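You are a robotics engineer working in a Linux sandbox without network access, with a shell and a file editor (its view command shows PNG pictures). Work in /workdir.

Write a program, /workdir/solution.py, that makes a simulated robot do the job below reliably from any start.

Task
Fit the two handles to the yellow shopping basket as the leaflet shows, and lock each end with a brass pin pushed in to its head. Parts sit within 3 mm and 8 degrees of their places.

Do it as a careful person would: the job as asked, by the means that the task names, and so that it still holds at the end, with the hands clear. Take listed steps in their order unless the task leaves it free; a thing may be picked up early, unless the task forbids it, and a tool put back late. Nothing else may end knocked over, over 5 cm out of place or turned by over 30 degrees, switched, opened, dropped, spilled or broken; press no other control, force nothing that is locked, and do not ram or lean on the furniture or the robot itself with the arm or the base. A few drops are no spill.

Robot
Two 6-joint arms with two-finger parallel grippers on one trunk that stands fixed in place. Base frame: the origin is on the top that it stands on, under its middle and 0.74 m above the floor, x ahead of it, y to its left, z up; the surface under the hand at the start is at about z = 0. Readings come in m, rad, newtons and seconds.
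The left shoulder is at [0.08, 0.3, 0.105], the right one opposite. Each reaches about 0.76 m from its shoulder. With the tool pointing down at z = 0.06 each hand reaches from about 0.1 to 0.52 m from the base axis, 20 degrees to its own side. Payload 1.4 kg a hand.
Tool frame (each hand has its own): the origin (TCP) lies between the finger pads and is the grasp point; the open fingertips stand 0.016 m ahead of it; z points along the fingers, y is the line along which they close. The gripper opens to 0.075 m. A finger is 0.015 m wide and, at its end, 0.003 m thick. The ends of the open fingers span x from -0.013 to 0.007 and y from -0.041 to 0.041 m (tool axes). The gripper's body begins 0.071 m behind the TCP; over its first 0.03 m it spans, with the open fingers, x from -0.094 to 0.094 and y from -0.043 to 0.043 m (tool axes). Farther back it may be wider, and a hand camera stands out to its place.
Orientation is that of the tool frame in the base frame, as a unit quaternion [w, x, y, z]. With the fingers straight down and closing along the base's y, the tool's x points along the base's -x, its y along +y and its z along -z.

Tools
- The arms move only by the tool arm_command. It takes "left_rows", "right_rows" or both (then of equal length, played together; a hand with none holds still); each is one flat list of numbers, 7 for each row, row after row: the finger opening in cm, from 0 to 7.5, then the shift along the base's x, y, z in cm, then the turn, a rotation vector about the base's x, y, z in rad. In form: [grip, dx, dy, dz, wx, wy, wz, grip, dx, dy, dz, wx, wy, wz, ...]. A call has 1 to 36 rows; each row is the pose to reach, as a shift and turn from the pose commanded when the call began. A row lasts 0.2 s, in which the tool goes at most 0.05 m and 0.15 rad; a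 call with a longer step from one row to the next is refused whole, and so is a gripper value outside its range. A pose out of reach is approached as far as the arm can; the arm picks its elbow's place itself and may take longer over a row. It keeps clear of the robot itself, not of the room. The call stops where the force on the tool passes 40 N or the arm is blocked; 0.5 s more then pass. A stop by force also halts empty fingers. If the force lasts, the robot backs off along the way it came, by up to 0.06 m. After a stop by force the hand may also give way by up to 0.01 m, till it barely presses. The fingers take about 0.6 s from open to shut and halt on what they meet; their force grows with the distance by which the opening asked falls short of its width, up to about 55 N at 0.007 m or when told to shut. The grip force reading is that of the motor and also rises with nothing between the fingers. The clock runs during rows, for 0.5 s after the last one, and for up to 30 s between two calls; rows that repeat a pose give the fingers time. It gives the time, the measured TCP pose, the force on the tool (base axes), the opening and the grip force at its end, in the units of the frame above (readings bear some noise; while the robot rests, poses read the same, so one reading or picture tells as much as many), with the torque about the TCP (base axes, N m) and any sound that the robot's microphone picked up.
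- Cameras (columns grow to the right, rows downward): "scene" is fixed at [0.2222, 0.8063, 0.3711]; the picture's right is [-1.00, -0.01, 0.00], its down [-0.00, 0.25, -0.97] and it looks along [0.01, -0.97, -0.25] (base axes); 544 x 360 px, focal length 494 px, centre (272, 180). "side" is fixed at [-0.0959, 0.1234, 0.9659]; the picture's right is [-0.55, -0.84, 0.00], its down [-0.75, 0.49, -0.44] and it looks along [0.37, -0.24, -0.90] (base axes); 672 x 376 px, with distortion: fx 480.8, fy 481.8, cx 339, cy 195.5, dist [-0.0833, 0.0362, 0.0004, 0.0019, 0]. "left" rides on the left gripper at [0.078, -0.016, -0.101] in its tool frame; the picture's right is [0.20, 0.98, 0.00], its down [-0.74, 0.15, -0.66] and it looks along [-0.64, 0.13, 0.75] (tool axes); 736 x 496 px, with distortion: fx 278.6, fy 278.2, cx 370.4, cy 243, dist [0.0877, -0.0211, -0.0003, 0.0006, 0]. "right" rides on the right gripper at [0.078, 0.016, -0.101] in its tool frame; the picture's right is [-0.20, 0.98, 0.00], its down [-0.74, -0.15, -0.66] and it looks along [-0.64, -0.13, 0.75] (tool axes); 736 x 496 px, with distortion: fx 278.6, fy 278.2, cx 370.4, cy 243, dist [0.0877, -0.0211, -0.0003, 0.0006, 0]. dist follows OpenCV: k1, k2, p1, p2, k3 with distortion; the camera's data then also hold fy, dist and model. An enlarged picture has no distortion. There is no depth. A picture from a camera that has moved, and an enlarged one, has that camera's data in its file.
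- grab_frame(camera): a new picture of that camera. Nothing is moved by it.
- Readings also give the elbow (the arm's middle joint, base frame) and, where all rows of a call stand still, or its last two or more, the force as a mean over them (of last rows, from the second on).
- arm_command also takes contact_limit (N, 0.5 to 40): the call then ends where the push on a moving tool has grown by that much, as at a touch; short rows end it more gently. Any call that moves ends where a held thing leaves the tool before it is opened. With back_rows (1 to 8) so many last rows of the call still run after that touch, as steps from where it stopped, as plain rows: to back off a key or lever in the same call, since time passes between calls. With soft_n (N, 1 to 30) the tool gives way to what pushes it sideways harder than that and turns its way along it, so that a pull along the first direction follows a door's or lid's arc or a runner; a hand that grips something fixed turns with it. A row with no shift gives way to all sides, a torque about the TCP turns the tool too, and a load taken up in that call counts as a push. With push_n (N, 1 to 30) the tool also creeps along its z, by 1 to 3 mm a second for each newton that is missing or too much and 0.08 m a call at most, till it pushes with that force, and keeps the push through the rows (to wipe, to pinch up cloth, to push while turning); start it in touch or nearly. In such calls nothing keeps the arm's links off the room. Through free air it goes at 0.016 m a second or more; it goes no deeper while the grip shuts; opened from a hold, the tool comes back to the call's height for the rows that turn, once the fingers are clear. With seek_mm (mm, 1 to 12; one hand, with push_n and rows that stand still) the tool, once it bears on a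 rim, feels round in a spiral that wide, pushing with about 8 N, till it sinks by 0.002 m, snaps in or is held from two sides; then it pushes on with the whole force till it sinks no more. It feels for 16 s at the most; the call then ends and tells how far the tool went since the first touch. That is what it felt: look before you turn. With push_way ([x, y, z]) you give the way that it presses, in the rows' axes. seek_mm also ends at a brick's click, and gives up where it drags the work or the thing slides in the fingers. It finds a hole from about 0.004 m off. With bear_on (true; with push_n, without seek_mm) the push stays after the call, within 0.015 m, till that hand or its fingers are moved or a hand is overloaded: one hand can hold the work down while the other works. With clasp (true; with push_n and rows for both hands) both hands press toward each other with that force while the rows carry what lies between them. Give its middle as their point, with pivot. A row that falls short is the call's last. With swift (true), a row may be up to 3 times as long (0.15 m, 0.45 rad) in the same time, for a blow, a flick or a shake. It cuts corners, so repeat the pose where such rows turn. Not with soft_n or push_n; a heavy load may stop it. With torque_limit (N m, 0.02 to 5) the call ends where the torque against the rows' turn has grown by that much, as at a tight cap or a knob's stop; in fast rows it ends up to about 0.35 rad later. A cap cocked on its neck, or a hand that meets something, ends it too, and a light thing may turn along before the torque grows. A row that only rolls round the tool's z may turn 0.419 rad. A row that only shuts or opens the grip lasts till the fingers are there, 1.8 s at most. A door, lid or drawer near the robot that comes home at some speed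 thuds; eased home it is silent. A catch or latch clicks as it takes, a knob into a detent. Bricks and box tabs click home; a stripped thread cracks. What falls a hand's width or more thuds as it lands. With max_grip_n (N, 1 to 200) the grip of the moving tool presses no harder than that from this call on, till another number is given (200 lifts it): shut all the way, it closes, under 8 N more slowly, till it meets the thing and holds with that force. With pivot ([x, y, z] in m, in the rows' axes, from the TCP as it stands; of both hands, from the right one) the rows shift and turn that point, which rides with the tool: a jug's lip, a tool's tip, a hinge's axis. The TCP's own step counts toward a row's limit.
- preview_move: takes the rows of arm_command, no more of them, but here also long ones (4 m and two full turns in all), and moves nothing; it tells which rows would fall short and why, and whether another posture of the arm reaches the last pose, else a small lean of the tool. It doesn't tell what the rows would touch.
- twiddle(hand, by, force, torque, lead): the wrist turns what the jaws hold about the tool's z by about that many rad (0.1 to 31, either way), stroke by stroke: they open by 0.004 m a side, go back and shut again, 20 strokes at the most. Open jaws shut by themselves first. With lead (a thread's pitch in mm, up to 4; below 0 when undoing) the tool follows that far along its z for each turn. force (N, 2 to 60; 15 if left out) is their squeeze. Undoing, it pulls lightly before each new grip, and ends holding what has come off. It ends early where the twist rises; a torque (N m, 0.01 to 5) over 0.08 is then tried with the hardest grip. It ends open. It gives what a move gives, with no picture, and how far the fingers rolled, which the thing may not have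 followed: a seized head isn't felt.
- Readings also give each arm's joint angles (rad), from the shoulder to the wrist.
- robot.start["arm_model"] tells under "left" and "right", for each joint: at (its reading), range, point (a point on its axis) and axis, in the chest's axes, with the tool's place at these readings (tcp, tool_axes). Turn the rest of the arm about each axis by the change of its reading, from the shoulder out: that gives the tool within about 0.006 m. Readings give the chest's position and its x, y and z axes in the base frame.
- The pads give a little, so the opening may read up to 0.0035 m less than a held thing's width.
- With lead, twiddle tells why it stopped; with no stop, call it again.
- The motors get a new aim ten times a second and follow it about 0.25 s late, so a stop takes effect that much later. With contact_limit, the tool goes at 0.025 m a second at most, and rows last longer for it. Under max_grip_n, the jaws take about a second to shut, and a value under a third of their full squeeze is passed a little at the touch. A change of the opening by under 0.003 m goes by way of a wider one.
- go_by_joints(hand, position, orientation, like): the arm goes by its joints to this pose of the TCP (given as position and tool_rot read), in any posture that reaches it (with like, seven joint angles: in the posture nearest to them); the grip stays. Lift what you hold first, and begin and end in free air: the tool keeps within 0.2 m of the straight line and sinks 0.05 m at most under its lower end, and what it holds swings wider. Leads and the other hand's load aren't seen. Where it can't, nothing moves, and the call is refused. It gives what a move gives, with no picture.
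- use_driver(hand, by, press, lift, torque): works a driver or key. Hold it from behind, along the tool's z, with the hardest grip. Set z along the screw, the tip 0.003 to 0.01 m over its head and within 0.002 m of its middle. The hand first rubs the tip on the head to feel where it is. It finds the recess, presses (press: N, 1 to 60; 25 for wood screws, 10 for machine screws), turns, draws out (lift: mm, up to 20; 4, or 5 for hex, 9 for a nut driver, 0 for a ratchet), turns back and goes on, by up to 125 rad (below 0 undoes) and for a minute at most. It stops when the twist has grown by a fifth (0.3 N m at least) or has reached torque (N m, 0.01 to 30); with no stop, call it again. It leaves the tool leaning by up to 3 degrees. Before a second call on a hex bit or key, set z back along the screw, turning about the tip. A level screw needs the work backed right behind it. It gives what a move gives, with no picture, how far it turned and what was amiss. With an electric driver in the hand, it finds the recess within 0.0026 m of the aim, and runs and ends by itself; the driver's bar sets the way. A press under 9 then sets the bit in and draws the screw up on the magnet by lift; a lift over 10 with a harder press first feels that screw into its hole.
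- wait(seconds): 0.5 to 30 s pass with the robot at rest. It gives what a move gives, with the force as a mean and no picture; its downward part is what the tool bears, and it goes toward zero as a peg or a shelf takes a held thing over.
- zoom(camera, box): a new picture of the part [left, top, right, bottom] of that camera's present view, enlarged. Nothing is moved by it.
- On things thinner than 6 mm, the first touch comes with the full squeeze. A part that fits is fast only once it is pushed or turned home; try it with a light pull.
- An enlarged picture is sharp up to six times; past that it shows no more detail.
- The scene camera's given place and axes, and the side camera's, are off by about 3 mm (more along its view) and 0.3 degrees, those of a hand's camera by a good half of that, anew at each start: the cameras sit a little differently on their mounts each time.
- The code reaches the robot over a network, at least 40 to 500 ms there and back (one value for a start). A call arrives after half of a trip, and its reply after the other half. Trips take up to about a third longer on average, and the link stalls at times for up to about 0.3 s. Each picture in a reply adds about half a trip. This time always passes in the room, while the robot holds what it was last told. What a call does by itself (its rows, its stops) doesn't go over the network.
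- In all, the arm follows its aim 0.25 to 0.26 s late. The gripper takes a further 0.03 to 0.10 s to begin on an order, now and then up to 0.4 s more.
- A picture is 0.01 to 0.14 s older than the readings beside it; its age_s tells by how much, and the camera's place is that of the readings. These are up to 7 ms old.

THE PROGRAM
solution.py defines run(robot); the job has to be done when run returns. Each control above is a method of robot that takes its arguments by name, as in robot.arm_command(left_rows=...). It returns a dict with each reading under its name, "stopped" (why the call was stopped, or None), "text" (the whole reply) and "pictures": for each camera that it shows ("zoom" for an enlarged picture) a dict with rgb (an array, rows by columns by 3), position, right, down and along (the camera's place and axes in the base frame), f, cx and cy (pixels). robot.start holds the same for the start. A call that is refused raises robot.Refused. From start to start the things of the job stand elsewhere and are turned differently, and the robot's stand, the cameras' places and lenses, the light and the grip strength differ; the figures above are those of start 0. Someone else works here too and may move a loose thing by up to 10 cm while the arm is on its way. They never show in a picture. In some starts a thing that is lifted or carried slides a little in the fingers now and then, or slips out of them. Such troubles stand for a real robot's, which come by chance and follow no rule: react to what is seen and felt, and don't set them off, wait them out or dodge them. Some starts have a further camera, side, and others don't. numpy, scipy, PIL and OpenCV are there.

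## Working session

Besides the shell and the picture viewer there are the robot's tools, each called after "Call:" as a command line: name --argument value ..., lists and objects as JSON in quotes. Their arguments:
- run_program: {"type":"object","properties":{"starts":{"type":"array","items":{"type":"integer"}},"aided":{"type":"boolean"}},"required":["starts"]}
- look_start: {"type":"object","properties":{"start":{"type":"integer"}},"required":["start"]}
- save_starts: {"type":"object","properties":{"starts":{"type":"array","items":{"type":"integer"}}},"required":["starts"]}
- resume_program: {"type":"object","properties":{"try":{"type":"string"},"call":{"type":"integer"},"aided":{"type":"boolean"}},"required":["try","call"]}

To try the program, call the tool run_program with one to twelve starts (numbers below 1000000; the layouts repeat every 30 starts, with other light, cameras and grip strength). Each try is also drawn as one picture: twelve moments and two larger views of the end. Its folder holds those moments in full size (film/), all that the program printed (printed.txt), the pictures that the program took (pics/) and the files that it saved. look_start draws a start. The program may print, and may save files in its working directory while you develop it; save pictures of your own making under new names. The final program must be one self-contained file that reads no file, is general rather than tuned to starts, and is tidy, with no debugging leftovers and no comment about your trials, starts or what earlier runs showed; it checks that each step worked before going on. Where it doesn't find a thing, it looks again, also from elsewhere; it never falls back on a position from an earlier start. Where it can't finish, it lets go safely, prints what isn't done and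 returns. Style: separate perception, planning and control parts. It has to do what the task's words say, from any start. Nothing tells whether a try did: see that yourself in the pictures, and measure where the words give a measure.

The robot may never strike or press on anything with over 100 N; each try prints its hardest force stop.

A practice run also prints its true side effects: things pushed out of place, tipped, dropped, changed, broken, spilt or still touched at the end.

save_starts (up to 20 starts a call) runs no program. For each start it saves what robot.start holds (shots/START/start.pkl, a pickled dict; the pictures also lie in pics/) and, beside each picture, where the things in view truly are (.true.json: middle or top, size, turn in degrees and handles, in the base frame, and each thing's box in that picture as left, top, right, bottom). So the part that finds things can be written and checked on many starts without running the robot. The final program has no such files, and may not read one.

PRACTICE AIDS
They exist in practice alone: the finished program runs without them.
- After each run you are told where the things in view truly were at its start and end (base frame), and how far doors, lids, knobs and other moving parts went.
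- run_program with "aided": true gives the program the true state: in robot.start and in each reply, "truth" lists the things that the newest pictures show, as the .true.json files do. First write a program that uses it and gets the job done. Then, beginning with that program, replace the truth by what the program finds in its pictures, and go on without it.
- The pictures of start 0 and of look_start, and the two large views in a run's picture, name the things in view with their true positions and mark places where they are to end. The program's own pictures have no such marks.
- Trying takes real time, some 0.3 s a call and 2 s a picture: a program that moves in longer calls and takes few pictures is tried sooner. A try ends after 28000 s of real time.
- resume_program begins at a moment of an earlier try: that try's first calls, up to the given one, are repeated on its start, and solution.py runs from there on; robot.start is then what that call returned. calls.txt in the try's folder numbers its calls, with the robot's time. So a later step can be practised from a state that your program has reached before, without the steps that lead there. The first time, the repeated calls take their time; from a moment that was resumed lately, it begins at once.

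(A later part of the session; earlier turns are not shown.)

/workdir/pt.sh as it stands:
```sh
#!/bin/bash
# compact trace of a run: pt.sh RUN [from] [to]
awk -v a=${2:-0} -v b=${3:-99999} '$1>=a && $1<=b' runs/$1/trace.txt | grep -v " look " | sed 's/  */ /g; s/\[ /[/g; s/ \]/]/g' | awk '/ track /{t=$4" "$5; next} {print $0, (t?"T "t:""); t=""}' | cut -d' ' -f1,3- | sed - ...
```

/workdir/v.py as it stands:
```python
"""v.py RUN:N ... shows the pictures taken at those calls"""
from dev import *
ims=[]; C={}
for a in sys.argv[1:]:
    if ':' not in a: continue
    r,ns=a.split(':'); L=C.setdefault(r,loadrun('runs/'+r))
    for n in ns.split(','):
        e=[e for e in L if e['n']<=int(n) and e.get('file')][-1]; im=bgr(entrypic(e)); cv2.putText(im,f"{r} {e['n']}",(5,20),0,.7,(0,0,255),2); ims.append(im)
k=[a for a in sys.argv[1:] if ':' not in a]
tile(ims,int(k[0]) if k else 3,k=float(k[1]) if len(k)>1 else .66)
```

```bash
cd /workdir && cat src/60_grips.py src/62_plans.py
```

```text
# =============================================================================
# Planning: grips
# =============================================================================

def raised(frames, *heights):
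    """Each frame at each of the heights above itself: (N, heights, 4, 4)."""
    return np.array([pose(height * EZ) for height in heights]) @ frames[:, None]


def drawn_back(frames, *distances, axis=EZ):
    """Each frame drawn back along its own axis by each of the distances: (N, distances, 4, 4)."""
    return frames[:, None] @ np.array([pose(-distance * axis) for distance in distances])


@dataclass(eq=False)
class Grip:
    """The tool in a thing's frame, with open and with shut fingers. A less sure grip has a penalty, counted as lost room."""
    open: np.ndarray
    shut: np.ndarray
    opening: float
    width: float
    penalty: float = 0.0


def fingertips_at(point, rotation):
    """The tool with that turn whose fingertips' lower corner is at the point's height, and their middle over it."""
    corners = FINGER_PIECES[0][:2] @ rotation.T
    return pose(point - np.r_[corners[:, :2].mean(0), corners[:, 2].min()], rotation)


def side_grip(tilt, lean=0, reverse=False, skew=0, shank=False):
    """Across a lying pin's head or shank; angles in degrees. Tilt lowers the camera, which is behind the pin unless reversed.

    A skewed pin turns square to the fingers as they shut.
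    """
    tilt, lean, skew = np.radians([tilt, lean, skew])
    at = pose((17 * MM if shank else -3.5 * MM) * EX)
    opening = 0.022 + 0.012 * abs(skew)
    tips = ((opening / 2 + 3 * MM) * abs(np.sin(lean)) - HEAD_RADIUS) * EZ
    tool = pose(rotation=turn(lean * EX)) @ fingertips_at(tips, turn(np.pi * reverse * EZ) @ turn(-tilt * EY) @ FINGERS_DOWN)
    penalty = 0.07 * lean ** 2 + 0.025 * skew ** 2 + 0.003 * abs(tilt) + 5 * MM * shank
    return Grip(at @ upright(0, 0, skew) @ tool, at @ tool, opening, 2 * (SHANK_RADIUS if shank else HEAD_RADIUS), penalty)


def end_grip(tilt, side):
    """From a lying pin's tip to the back of its head."""
    point = np.array([(PIN_TIP - HEAD_HALF) / 2, 0, -HEAD_RADIUS])
    tool = fingertips_at(point, turn(side * np.pi / 2 * EZ) @ turn(-np.radians(tilt) * EY) @ FINGERS_DOWN)
    return Grip(tool, tool, 0.042, PIN_TIP + HEAD_HALF, 7 * MM)


def pusher(tilt, reverse):
    """Shut fingertips against the back of a pin's head."""
    tool = pose((-HEAD_HALF, 0, -2.5 * MM), turn(np.pi * reverse * EZ) @ turn(-np.radians(tilt) * EY) @ FINGERS_DOWN)
    tool = tool @ pose(-FINGER_PIECES[0][0 if reverse else 1])
    return Grip(tool, tool, 0, 0)


def arch_grip(angle, tilt, reverse):
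    """On a handle's arch at an angle from its top, with the tool tilted from there; in degrees."""
    frame = pose(ARCH_Z * EZ, turn(np.radians(angle) * EY)) @ pose((SOCKET_X - MM) * EZ, turn(np.radians(tilt) * EY))
    tool = frame @ pose(rotation=turn(np.pi * reverse * EZ) @ FINGERS_DOWN) @ pose((3 * MM, 0, -4 * MM))
    return Grip(tool, tool, 0.032, HANDLE_THICKNESS, (abs(angle) + abs(tilt)) * 0.04 * MM)


def leg_grip(leg, tilt, face, reverse):
    """Across the width of one of a handle's legs, with the tool tilted by so many degrees toward one of its faces."""
    frame = pose((leg * SOCKET_X, 0, ARCH_Z - 6 * MM), turn(face * np.radians(tilt) * EX))
    tool = frame @ pose(rotation=turn((0.5 + reverse) * np.pi * EZ) @ FINGERS_DOWN) @ pose(-10 * MM * EZ)
    return Grip(tool, tool, 0.028, LEG_WIDTH, 0.02)


def rim_grip(wall, along, tilt, reverse):
    """On one of the basket's four walls, at a distance from its middle, with the tool tilted along it."""
    frame = upright(0, 0, wall * np.pi / 2) @ pose((along, BASKET_HALF[1 - wall % 2], BASKET_HEIGHT - 0.012), turn(np.radians(tilt) * EY))
    tool = frame @ pose(rotation=turn(np.pi * reverse * EZ) @ FINGERS_DOWN) @ pose(6 * MM * EX)
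    return Grip(tool, tool, 0.03, 3.5 * MM, 0.1 * abs(along) + abs(tilt) * 0.04 * MM)


BOTH = (False, True)
# Families of grips from which a pin can go into its hole; the first of each is the plain one.
LOCKING_GRIPS = [[side_grip(tilt, lean, reverse, skew) for lean in (0, -10, 10) for skew in (0, -20, 20)]
                 for tilt, reverse in ((0, True), (-12, True), (13, True), (33, False), (28, False))]
PLAIN_GRIPS = [side_grip(tilt, 0, reverse) for tilt in (0, -20, 20, 40) for reverse in BOTH]
PIN_GRIPS = [side_grip(tilt, lean, reverse, skew, shank) for tilt, lean, reverse, skew, shank
             in itertools.product(range(-30, 46, 15), range(-20, 21, 10), BOTH, range(-30, 31, 15), BOTH)
             if not shank or (tilt >= 30 if reverse else tilt <= 0)]
PIN_GRIPS += [end_grip(tilt, side) for tilt in range(-30, 46, 15) for side in (-1, 1)]
PUSHERS = [pusher(*choice) for choice in ((-10, True), (-25, True), (0, True), (45, False), (38, False), (30, False))]
HANDLE_GRIPS = [arch_grip(0.8 * angle, 0.2 * angle, reverse) for angle in range(-55, 56, 5) for reverse in BOTH]
HANDLE_GRIPS += [leg_grip(*choice) for choice in itertools.product((-1, 1), (45, 55), (-1, 1), BOTH)]
BASKET_GRIPS = [rim_grip(*choice) for choice in itertools.product(range(4), (0, -0.02, 0.02), (0, -20, 20), BOTH)]

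# Balls that fill each thing when it is carried.
PIN_BALLS = np.r_[beads(-3 * MM * EX, 3 * MM * EX, 2, HEAD_RADIUS), beads(0.012 * EX, 0.021 * EX, 2, SHANK_RADIUS)]
HANDLE_BALLS = np.array([(*carry(box.frame, share * box.half[0] * EX), 6 * MM)
                         for box in handle_boxes(np.eye(4)) for share in (-0.8, -0.4, 0, 0.4, 0.8)])


def basket_balls(scene):
    boxes = basket_boxes(np.eye(4)) + replace(scene, basket=np.eye(4)).on_basket()
    points = hull_points([box.corners() for box in boxes], 0.016)
    return np.c_[points, np.full(len(points), 2 * MM)]


# =============================================================================
# Planning: which hand takes what, how, and where to
# =============================================================================

ENOUGH = 7 * MM
ABOVE_PIN, LOOK_HEIGHT = 0.06, 0.028
HANDLE_BACK, HANDLE_LIFT = 0.035, 0.03
HANDLE_HOVER = SOCKET_TOP - SEATED_Z + 5 * MM
RIM_BACK = 0.04
# How far a pin is out of its home: well before the hole, and with its tip at the mouth.
PIN_STANDOFF, PIN_HOVER = 0.04, PIN_TIP - HEAD_HALF + 3 * MM
SAFE_IN_HOLE, HOME_WITHIN, SEATED_WITHIN = 5 * MM, 1.5 * MM, 2 * MM
LEANS = np.radians([0, 10, -10, 20, -20, 24, -24, 28, -28, 32, -32, 36, -36])
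CAMERA_PLACE = np.array([0.078, 0, -0.101])


@dataclass
class Plan:
    """A hand takes a thing with a grip and brings it to the goal."""
    score: float
    side: float = 0.0
    thing: np.ndarray = None
    grip: Grip = None
    goal: np.ndarray = None
    room: float = -1.0

    def __bool__(self):
        return bool(self.score > 0)


NO_PLAN = Plan(-1.0)


def best_of(plans):
    return max(plans, key=lambda plan: plan.score, default=NO_PLAN)


class Planner:
    """Chooses hands, grips and places for a scene, for arms with these joint offsets. The idle arm rests.

    Daring lets it stray from the best choice by that much room, so that a failed one is not simply repeated.
    """

    def __init__(self, scene, offsets, rng, daring=0.0):
        self.scene, self.offsets, self.rng, self.daring = scene, offsets, rng, daring

    def given(self, **changes):
        return Planner(replace(self.scene, **changes), self.offsets, self.rng, self.daring)

    def without(self, thing):
        return Planner(self.scene.without(thing), self.offsets, self.rng, self.daring)

    def scored(self, room, penalty=0.0):
        """Above zero where the room is enough."""
        return np.where(room >= ENOUGH, room - penalty + 0.03 + self.daring * self.rng.random(np.shape(room)), -1.0)

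    def space(self, side, gap, load=np.zeros((0, 4))):
        return Space(side, self.scene.obstacles() + arm_boxes(-side, rest_joints(-side), OPEN), gap, load, self.offsets[side])

    # ---- pins on the table

    def pick_rooms(self, side, pin, grips):
        """The room for each grip; none where the hand's camera would not see the pin on the way down."""
        ways = raised(pin @ np.array([grip.open for grip in grips]), 0, LOOK_HEIGHT, ABOVE_PIN)
        eyes = ways[:, 1:, :3, :3] @ (CAMERA_PLACE - 0.016 * side * EY) + ways[:, 1:, :3, 3]
        hiding = [basket_hull(self.scene.basket), *map(holder_box, self.scene.holders)]
        hidden = np.any([box.hides(eyes[:, :, None], carry(pin, PIN_BALLS[:, :3])) for box in hiding], (0, 3)).all(1)
        rooms = np.where(hidden, -1, PLENTY)
        for opening in {grip.opening for grip in grips}:
            rows = [index for index, grip in enumerate(grips) if grip.opening == opening]
            rooms[rows] = self.without(pin).space(side, opening).least_room(ways[rows], rooms[rows])
        return rooms

    def can_pick(self, pin):
        return any((self.pick_rooms(side, pin, grips) >= ENOUGH).any() for grips in (PLAIN_GRIPS, PIN_GRIPS) for side in (1, -1))

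    def spots(self, side, grips, count=700):
        """Places where a pin may be laid for that hand to take with one of the grips, and the room there."""
        places = self.rng.uniform((0.06, -0.45, HEAD_RADIUS), (0.46, 0.3, HEAD_RADIUS), (8 * count, 3))
        places = places[(self.scene.distance(places) > 0.04) & in_work_area(places)][:count]
        spots = np.array([upright(x, y, self.rng.uniform(-np.pi, np.pi), z) for x, y, z in places])
        space = self.space(side, 0.034)
        rooms = np.max([space.least_room(raised(spots @ grip.shut, 0, ABOVE_PIN)) for grip in grips], 0)
        return spots[rooms > ENOUGH + 3 * MM], rooms[rooms > ENOUGH + 3 * MM] - 3 * MM

    def lay(self, side, pin, grip, spots, rooms):
        """The best of the spots for a pin that is held with that grip."""
        room = self.space(side, grip.opening).least_room(raised(spots @ grip.shut, 0, ABOVE_PIN), rooms)
        scores = self.scored(room, grip.penalty + 0.01 * length(spots[:, :3, 3] - pin[:3, 3]))
        return Plan(scores.max(), side, pin, grip, spots[scores.argmax()]) if len(spots) else NO_PLAN

    def shift_pin(self, pin, spots, rooms):
        """The best way to bring a pin to one of the spots."""
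        plans = []
        for side in SIDES.values():
            picks = self.pick_rooms(side, pin, PIN_GRIPS)
            scores = self.scored(picks, np.array([grip.penalty for grip in PIN_GRIPS]))
            for index in np.argsort(-scores)[:24]:
                if scores[index] > max(0, best_of(plans).score + MM):
                    plans.append(self.without(pin).lay(side, pin, PIN_GRIPS[index], spots, np.minimum(rooms, picks[index])))
        return best_of(plans)

    # ---- pins into their holes

    def insertion(self, side, socket, grip):
        """Brings a pin that is held, or pushed, with that grip into the socket; the goal is leaned about its axis."""
        homes = hole(self.scene.basket, *socket) @ np.array([pose(rotation=turn(lean * EX)) for lean in LEANS])
        ways = drawn_back(homes, 2 * MM, PIN_HOVER, PIN_STANDOFF, axis=EX) @ grip.shut
        space = self.without(self.scene.basket).space(side, grip.width + MM)
        space.obstacles += [replace(box, slack=6 * MM) for box in self.scene.basket_parts()]
        rooms = space.least_room(ways)
        scores = self.scored(rooms, 6 * MM * np.abs(LEANS))
        return Plan(scores.max(), side, None, grip, homes[scores.argmax()], rooms[scores.argmax()])

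    def ways_in(self, socket):
        """Each hand and family of grips that can serve the socket, as (plan, grips), best first."""
        ways = [(self.insertion(side, socket, grips[0]), grips) for side in SIDES.values() for grips in LOCKING_GRIPS]
        return sorted((way for way in ways if way[0]), key=lambda way: -way[0].score)

    def push(self, socket, near=0):
        """Presses a pin home with shut fingers, by choice with the hand on the near side."""
        plans = [self.insertion(side, socket, grip) for side in SIDES.values() for grip in PUSHERS]
        return best_of([replace(plan, score=plan.score + 6 * MM * (plan.side == near)) for plan in plans if plan])

    def lock(self, socket):
        """Takes a pin as it lies and puts it into the socket."""
        plans = []
        for (way, grips), pin in itertools.product(self.ways_in(socket), self.scene.pins):
            picks = self.pick_rooms(way.side, pin, grips)
            scores = self.scored(np.minimum(picks, way.room), np.array([grip.penalty for grip in grips]) - 0.2 * (picks + way.room))
            plans.append(Plan(scores.max(), way.side, pin, grips[scores.argmax()], way.goal, min(picks[scores.argmax()], way.room)))
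        return best_of(plans)

    def stage(self, socket):
        """Lays a pin so that it can be taken to the socket, or else where the socket's hand can take it at all."""
        ways = self.ways_in(socket)[:3]
        choices = [(way.side, grips[:1], count) for count in (700, 2500) for way, grips in ways]
        for side, grips, count in choices + [(way.side, PLAIN_GRIPS[:2], 400) for way, _ in ways[:1]]:
            for pin in sorted(self.scene.pins, key=lambda pin: -side * pin[1, 3]):
                plan = self.shift_pin(pin, *self.without(pin).spots(side, grips, count))
                if plan:
                    return plan
        return NO_PLAN

    # ---- handles

    def fit_handle(self, handle, face):
        """Takes the handle to that side of the basket."""
        plans = []
        tools = np.array([grip.shut for grip in HANDLE_GRIPS])
        penalties = np.array([grip.penalty for grip in HANDLE_GRIPS])
        for side in SIDES.values():
            space = self.without(handle).space(side, HANDLE_GRIPS[0].opening)
            picks = space.least_room(np.concatenate([drawn_back(handle @ tools, 0, HANDLE_BACK), raised(handle @ tools, HANDLE_LIFT)], 1))
            for yaw in (0, np.pi):
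                goal = seat(self.scene.basket, face) @ upright(0, 0, yaw)
                ways = np.concatenate([raised(goal @ tools, HANDLE_HOVER + 0.008, 0), drawn_back(goal @ tools, HANDLE_BACK)], 1)
                crossing = 0.05 * max(0, side * (self.scene.basket[1, 3] - goal[1, 3])) + 0.02 * length(goal[:3, 3] - handle[:3, 3])
                scores = self.scored(space.least_room(ways, picks), penalties + crossing)
                plans.append(Plan(scores.max(), side, handle, HANDLE_GRIPS[scores.argmax()], goal))
        return best_of(plans)

    def next_handle(self, strict=False):
        """The handle to fit now, with an eye to the one after it. If strict, that one has to be possible too."""
        plans = []
        for handle, face in itertools.product(self.scene.handles, sorted({-1, 1} - set(self.scene.fitted))):
            plan = self.fit_handle(handle, face)
            if plan and len(self.scene.handles) > 1 and not self.scene.fitted:
                after = self.without(handle).given(fitted=[face]).next_handle()
                plan = replace(plan, score=plan.score + after.score if after or strict else 0.1 * plan.score)
            plans.append(plan)
        return best_of(plans)

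    # ---- the basket

    def carry_basket(self, goal):
        """Takes the basket by its rim and slides it to the goal."""
        basket, plans = self.scene.basket, []
        tools, way = np.array([grip.shut for grip in BASKET_GRIPS]), between(basket, goal, 8)
        for side in SIDES.values():
            rooms = self.without(basket).space(side, 0.004).least_room(way[None, ::2] @ tools[:, None])
            for place in (basket, goal):
                rooms = self.given(basket=place).space(side, 0.03).least_room(drawn_back(place @ tools, 0, RIM_BACK), rooms)
            scores = self.scored(rooms, np.array([grip.penalty for grip in BASKET_GRIPS]))
            plans.append(Plan(scores.max(), side, basket, BASKET_GRIPS[scores.argmax()], goal))
        return best_of(plans)

    def basket_places(self):
        """Places to which the basket can slide, nearest first."""
        basket, balls = self.scene.basket, basket_balls(self.scene)
        steps = np.arange(-0.105, 0.11, 0.015)
        moves = np.array(list(itertools.product(steps, steps, np.radians([0, -6, 6, -12, 12, -20, 20, -28, 28, -45, 45, -65, 65]))))
        moves = moves[np.argsort(length(moves * (1, 1, 0.1)))][1:]
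        space = self.without(basket).space(1, 0)
        least = min(ENOUGH, space.load_room(placed(basket[None], balls)) - MM)
        for x, y, yaw in moves:
            goal = shifted(basket @ upright(0, 0, yaw), (x, y, 0))
            if all(space.load_room(placed(way, balls)) > least for way in (goal[None], between(basket, goal, 8))):
                yield goal

    def move_basket(self, needs, limit=150):
        """The least move of the basket after which each need, a test of a planner, is met."""
        needs = list(needs)
        for place in itertools.islice(self.basket_places(), limit):
            there = self.given(basket=place)
            unmet = next((need for need in needs if not need(there)), None)
            if unmet is not None:
                needs.sort(key=lambda need: need is not unmet)
            elif plan := self.carry_basket(place):
                return plan
        return NO_PLAN

    def with_handles(self):
        return self.given(handles=[], fitted=[-1, 1])

    def make_room(self, socket=None):
        """Moves the basket so that all the rest can be done, or at least the socket or else the next handle."""
        def served(socket):
            return lambda planner: any(way.room > ENOUGH + 4 * MM for way, _ in planner.with_handles().ways_in(socket))

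        def free(pin):
            return lambda planner: planner.with_handles().can_pick(pin)

        pins = [free(pin) for pin in self.scene.pins if free(pin)(self.given(basket=pose(EX)))]
        sockets = [served(other) for other in SOCKETS if other not in self.scene.pinned]
        if socket is None:
            choices = [[lambda planner: planner.next_handle(True), *sockets, *pins], [lambda planner: planner.next_handle()]]
        else:
            choices = [sockets + pins, [served(socket), lambda planner: any(need(planner) for need in pins)], pins]
        return next(filter(None, (self.move_basket(needs) for needs in choices if not all(need(self) for need in needs))), NO_PLAN)


def face_of(basket, frame):
    return int(np.sign(carry(inverse(basket), frame[:3, 3])[1]))


def socket_of(basket, frame):
    return face_of(basket, frame), int(np.sign(carry(inverse(basket), frame[:3, 3])[0]))
```

```bash
cd /workdir && for s in 4 5 6 7; do echo "== $s"; W=110 ./pt.sh 023_start$s 0 | sed -n '/STEP insert_pin\|STEP shift_pin\|STEP slide/,$p' | grep -v " pin [01]\.\| gap " | sed -E 's/(gave [-0-9.]+) \[[^]]*\]/\1/; s/\[\(\(.*$//' ; done
```

```text
== 4
155 STEP insert_pin 1.0 room 0.0128 [-0.1 -0. 11.4 -178.9 0. 20.4] penalty 0.0007 
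164 TROUBLE a pin is no longer where it was 
== 5
164 STEP insert_pin 1.0 room 0.0181 [-3.8 -2.3 12.8 -170. 0. 0.] penalty 0.0021 
179 down rise 0.6 lag 4.4 [-0.6 0. -0.] [-1.7 4.3 0.2] 
184 held 1.00 57 [-0.9 0.5 -0.1 -0. 0.8 -0.] 
188 line up [-3.2 1.7 -3.9] 
193 line up [1.3 0.4 -0.9] 
196 line up [0.2 -0.2 -0.5] 
199 advance 13.6 [-16.7 0.1 -0.8 -0.1 -0.7 0.4] gave 2.5 
203 advance 13.7 [-16.1 -0.5 0.3 -0.3 -0.4 0.6] gave 0.5 
206 advance 11.1 [-15.5 -1. 0.7 -0.4 -0.1 1.1] gave 3.9 
209 advance 12.5 [-14.7 0.3 -1.6 0.1 -0.5 0.2] gave 1.6 
213 advance 11.7 [-15.2 -1.6 1.8 -0.5 0.5 0.6] gave 0.8 
216 advance 10.2 [-15.6 -1.7 1.3 -0.6 0.3 0.6] gave 4.1 
219 advance 12.6 [-16.2 1. -4.5 0.4 -1.6 0.8] gave 4.8 
223 held 1.00 55 [-0.1 -0.2 -0.3 0. 0.2 -0.1] 
227 line up [-2. -0.4 0.] 
231 advance 13.6 [-13.8 -0.5 -0.3 0.1 -0.3 0.5] gave 0.4 
234 advance 8.8 [-9.2 -0.5 -0.6 -0.1 -0.3 0.5] gave 0.4 
237 advance 4.2 [-4.2 -0.4 -0.4 -0.1 -0.3 0.5] gave -0.2 
240 advance -0.8 [-0.4 -0.3 -0.5 -0.2 -0.3 0.7] gave 1.0 
245 head 1.00 53 [-0.5 -0.5 -0.1 0. -2.3 1.2] eye [0.0135 0.0836 0.1741] 
245 STEP insert_pin -1.0 room 0.0147 [-12. 0. 11. 0. 147. 0.] penalty 0.0048 
258 down rise 2.6 lag 5.9 [4. -2. 0.1] [0.4 -1.2 5.5] 
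265 down rise 2.7 lag 5.5 [-0.4 -0.8 0.1] [1.5 -0.1 3.7] 
270 held 0.78 14 [1.2 -0.4 0.4 0. -0.3 -0.1] 
274 line up [-3.7 1.1 1.7] 
276 line up [-0.1 0.2 0.1] 
280 advance 13.6 [-19. 1.9 -1.2 0.2 -0.4 -1.1] gave 5.1 
283 advance 16.0 [-19. 0.6 -0.3 -0. -0.5 -0.6] gave 1.6 
287 advance 16.0 [-16.4 0.9 -0.4 0.1 -0.3 -0.1] gave 0.8 
290 advance 11.4 [-12.5 0.6 -0.4 0.1 -0.4 -0.3] gave 1.0 
293 advance 7.5 [-8.5 0.4 -0.3 0. -0.5 -0.3] gave 0.6 
296 advance 3.5 [-4.6 0.3 -0.5 0.1 -0.5 -0.5] gave 0.6 
299 advance -0.4 [-4.1 0.5 -0.4 0.3 -0.6 -1.1] gave 4.6 
304 head 1.00 51 [-2.5 0.8 -0.7 -0. 1. -0.8] eye [-0.0202 -0.0689 0.1862] 
304 STEP press_pin -1.0 room 0.015 [-21.7 0. 5.3 0. 135. 0.] penalty 0.0 
308 line up [-2.9 1.9 1.2] 
313 line up [-0. 0.8 -2.8] 
316 line up [-0. 1. 0.] 
321 advance 1.0 [-3.6 0.4 -1.5 0.1 -0.3 0.2] gave 1.3 
324 advance -1.0 [-2.3 0.8 -0.8 0.2 -0.2 -0.4] gave 2.6 
329 head 1.00 51 [-0. -0.1 -0.6 0. -1.2 0.8] eye [-0.0288 -0.0891 0.1486] 
329 STEP shift_pin 1.0 room -1.0 [8.3 0.2 10.6 127.3 -127.3 -0.] penalty 0.007 
343 down rise 0.6 lag 6.2 [-0. 0.1 0.] [1.5 3. 12.1] 
357 STEP insert_pin 1.0 room 0.0181 [-7.1 0. 11.3 179. -0. 18.8] penalty 0.0006 
372 down rise 0.6 lag 4.4 [-0.7 -0.2 -0.] [0.3 -0.3 3.6] 
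377 held 1.00 63 [0. 0.4 -0. 0. 0.4 -0.2] 
379 no basket 0.00 0 
381 no basket 0.00 0 
382 no basket 0.00 0 
382 TROUBLE the basket is not in sight 
== 6
160 STEP insert_pin 1.0 room 0.0097 [-7.1 2.4 13.5 169.1 1.6 17.8] penalty 0.0028 
175 down rise -1.6 lag 4.1 [0.5 1.1 -0.] [-3.1 3. 8.9] 
181 held 1.00 52 [3. -0.2 -0.1 -0. 1. -0.2] 
185 line up [-4.8 -1.8 -3.1] 
190 line up [0.5 0.1 -0.2] 
193 advance 13.6 [-14.7 0.3 0. -0.7 0.4 -0.2] gave 0.8 
196 advance 9.7 [-10.7 -0. -0.2 -0.1 0.3 -0.] gave 0.9 
199 advance 5.7 [-5. -0.5 -0.3 -0.1 0.3 -0.] gave 0.0 
202 advance -0.0 [-0.4 -0. 0.2 0. 0.4 0.2] gave 1.0 
207 head 0.00 0 [-0. 0. 0. 0. -0. -0.] eye [0.0014 0.0775 0.197] 
207 TROUBLE a pin is not in its hole 
== 7
165 STEP insert_pin -1.0 room 0.0183 [-7.1 2.4 13.5 169.1 1.6 17.8] penalty 0.0028 
179 down rise -1.2 lag 6.2 [0.1 0.4 -0.1] [1.9 0.4 5.6] 
185 held 1.00 65 [-0.5 0.7 0.3 0. 0.9 -0.2] 
187 no basket 0.00 0 
189 line up [-5.1 -0.2 -1.9] 
194 line up [0.7 -0.2 0.4] 
197 advance 13.6 [-15.7 0.5 -0.2 0.3 0. -0.2] gave 1.3 
201 advance 12.7 [-12.1 0.2 0.3 0.3 -0.1 -0.2] gave 0.2 
204 advance 7.1 [-7.8 0.3 -0.1 0.4 -0. -0.2] gave -0.1 
207 advance 2.8 [-3. 0.4 0.1 0.3 -0.1 -0.3] gave 0.1 
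210 advance -1.0 [-0.4 0.1 0.2 0.2 -0.1 -0.5] gave 1.2 
215 head 1.00 23 [-0. -0.3 -0.4 -0. 0.1 0.6] eye [-0.0376 -0.0621 0.1814] 
215 STEP insert_pin -1.0 room 0.0137 [-7.1 2.4 13.9 169.1 1.6 17.8] penalty 0.0058 
231 down rise -1.0 lag 4.2 [-0.1 -0.4 0.] [2.6 -0.5 2.4] 
236 held 1.00 62 [1.4 0.3 0.3 -0. 0.8 -0.] 
238 no basket 0.00 0 
240 line up [-4.3 0.4 -2.2] 
243 line up [0.2 -0.5 0.5] 
246 advance 13.6 [-15.4 0.3 -0.5 0.5 0.5 -0.] gave 1.2 
249 advance 10.4 [-15.3 -0.6 -0.3 -0. 0.4 0.1] gave 4.6 
253 advance 12.3 [-12.9 -0.3 0.1 -0.1 0.1 0.3] gave 0.8 
256 advance 7.9 [-8. 0.2 -0. -0.1 0.1 0.2] gave 0.1 
259 advance 3.0 [-3.1 0.2 0.1 -0.2 0.1 0.3] gave -0.2 
262 advance -1.0 [-0.6 -0.1 0.4 -0.1 0.2 0.5] gave 1.2 
268 head 1.00 53 [-0.6 -0.3 -0.4 -0. -3.3 0.1] eye [0.0112 0.0257 0.1905] 
268 STEP insert_pin 1.0 room 0.0181 [-12. 0. 11. 0. 147. 0.] penalty 0.0048 
281 down rise 1.1 lag 4.3 [1.4 0.2 -0.] [-3.2 1.1 6.4] 
286 held 1.00 18 [0.7 0.7 0.2 -0. -0.9 0.4] 
290 line up [-4.1 -2.6 -1.2] 
295 line up [-0.3 -1.2 -1.] 
300 line up [0.6 1.4 1.2] 
305 line up [-0.3 -1.2 -0.7] 
313 advance 13.6 [-15.3 -1.5 -1.1 0.3 -0.1 -0.4] gave 0.4 
316 advance 10.3 [-13.6 -0.3 -0.2 0.5 0.3 -0.3] gave 3.3 
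320 advance 10.6 [-11. 0.7 0.7 0.9 -0.2 -0.3] gave 1.6 
324 advance 8.0 [-9.2 -0.2 -1.5 -0.5 -0.4 -0.5] gave -0.2 
327 advance 4.2 [-5.2 -0.6 -1.2 -0.2 0.2 -0.5] gave -0.0 
330 advance 0.2 [-1.9 -0.1 -1.5 -0.5 0.4 -0.7] gave 0.8 
332 advance -1.0 [-0.3 0.3 -1. -0.3 0. -0.4] gave 2.2 
337 head 1.00 51 [-1.1 0.4 0. 0. -2.5 -2.5] eye [-0.0245 -0.0522 0.1505] 
337 STEP shift_pin 1.0 room -1.0 [8.3 -3.9 11.5 -119.3 119.3 15.7] penalty 0.007 
351 down rise -1.3 lag 4.8 [-0.6 -1.2 0.2] [-0.1 -1.7 7.6] 
369 STEP insert_pin 1.0 room 0.0203 [-7.1 0. 11.3 179. -0. 18.8] penalty 0.0006 
383 down rise -1.1 lag 4.8 [0.6 0. 0.] [-0.5 0.9 3.2] 
388 held 0.95 57 [1. -0.1 0.4 -0. -0.3 -0.1] 
390 no basket 0.00 0 
392 line up [-4.6 0.7 -2.5] 
396 line up [0.1 0.2 -0.5] 
399 advance 13.6 [-14. 0.3 -0.8 -0.1 0.5 0.2] gave 1.4 
402 advance 11.0 [-12.3 -0.5 0.2 -0.1 0.6 0.3] gave 0.3 
405 advance 7.3 [-6.9 -0.2 0.3 0.1 0.6 0.3] gave -0.1 
408 advance 1.9 [-1.5 -0.3 0.3 0.2 0.7 0.2] gave -0.4 
410 advance -1.0 [-0.6 -0.3 0.6 0.2 0.7 0.4] gave 1.0 
415 head 1.00 36 [-0.2 0.2 -0.2 -0. -0.2 -0.9] eye [-0.0127 0.0592 0.1916] 
418 head 1.00 51 [-1.5 -0.4 -0.6 -0. -3. 1.] eye [0.0137 0.0073 0.1922] 
418 STEP press_pin -1.0 room 0.015 [-15.1 0. 12.3 179.3 -0. 15.7] penalty 0.0 
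421 no basket 0.00 0 
423 line up [-3. -0.3 -1.7] 
426 line up [-0.1 -0. -0.2] 
431 advance 1.0 [-1.3 0. -0. 0.4 -0.1 -0.1] gave 0.6 
433 advance -1.0 [-1. 0.2 -0.2 0.5 -0. -0.4] gave 1.0 
437 head 0.87 46 [0.3 -0.2 -0.4 0. -2.1 0.3] eye [-0.0395 0.0109 0.1724] 
441 head 1.00 51 [-0.3 -0.7 -0.3 0. -2.4 0.4] eye [0.0156 -0.0084 0.1905] 
445 head 0.96 49 [-1.1 0.7 -0.4 0. -1.5 -1.9] eye [0.0255 -0.0892 0.1608] 
```

```bash
cd /workdir && python v.py 023_start2:175,177 023_start3:223 023_start4:160,163,164 023_start5:381 023_start6:206,207 3 0.7
```

```text
(no output)
```

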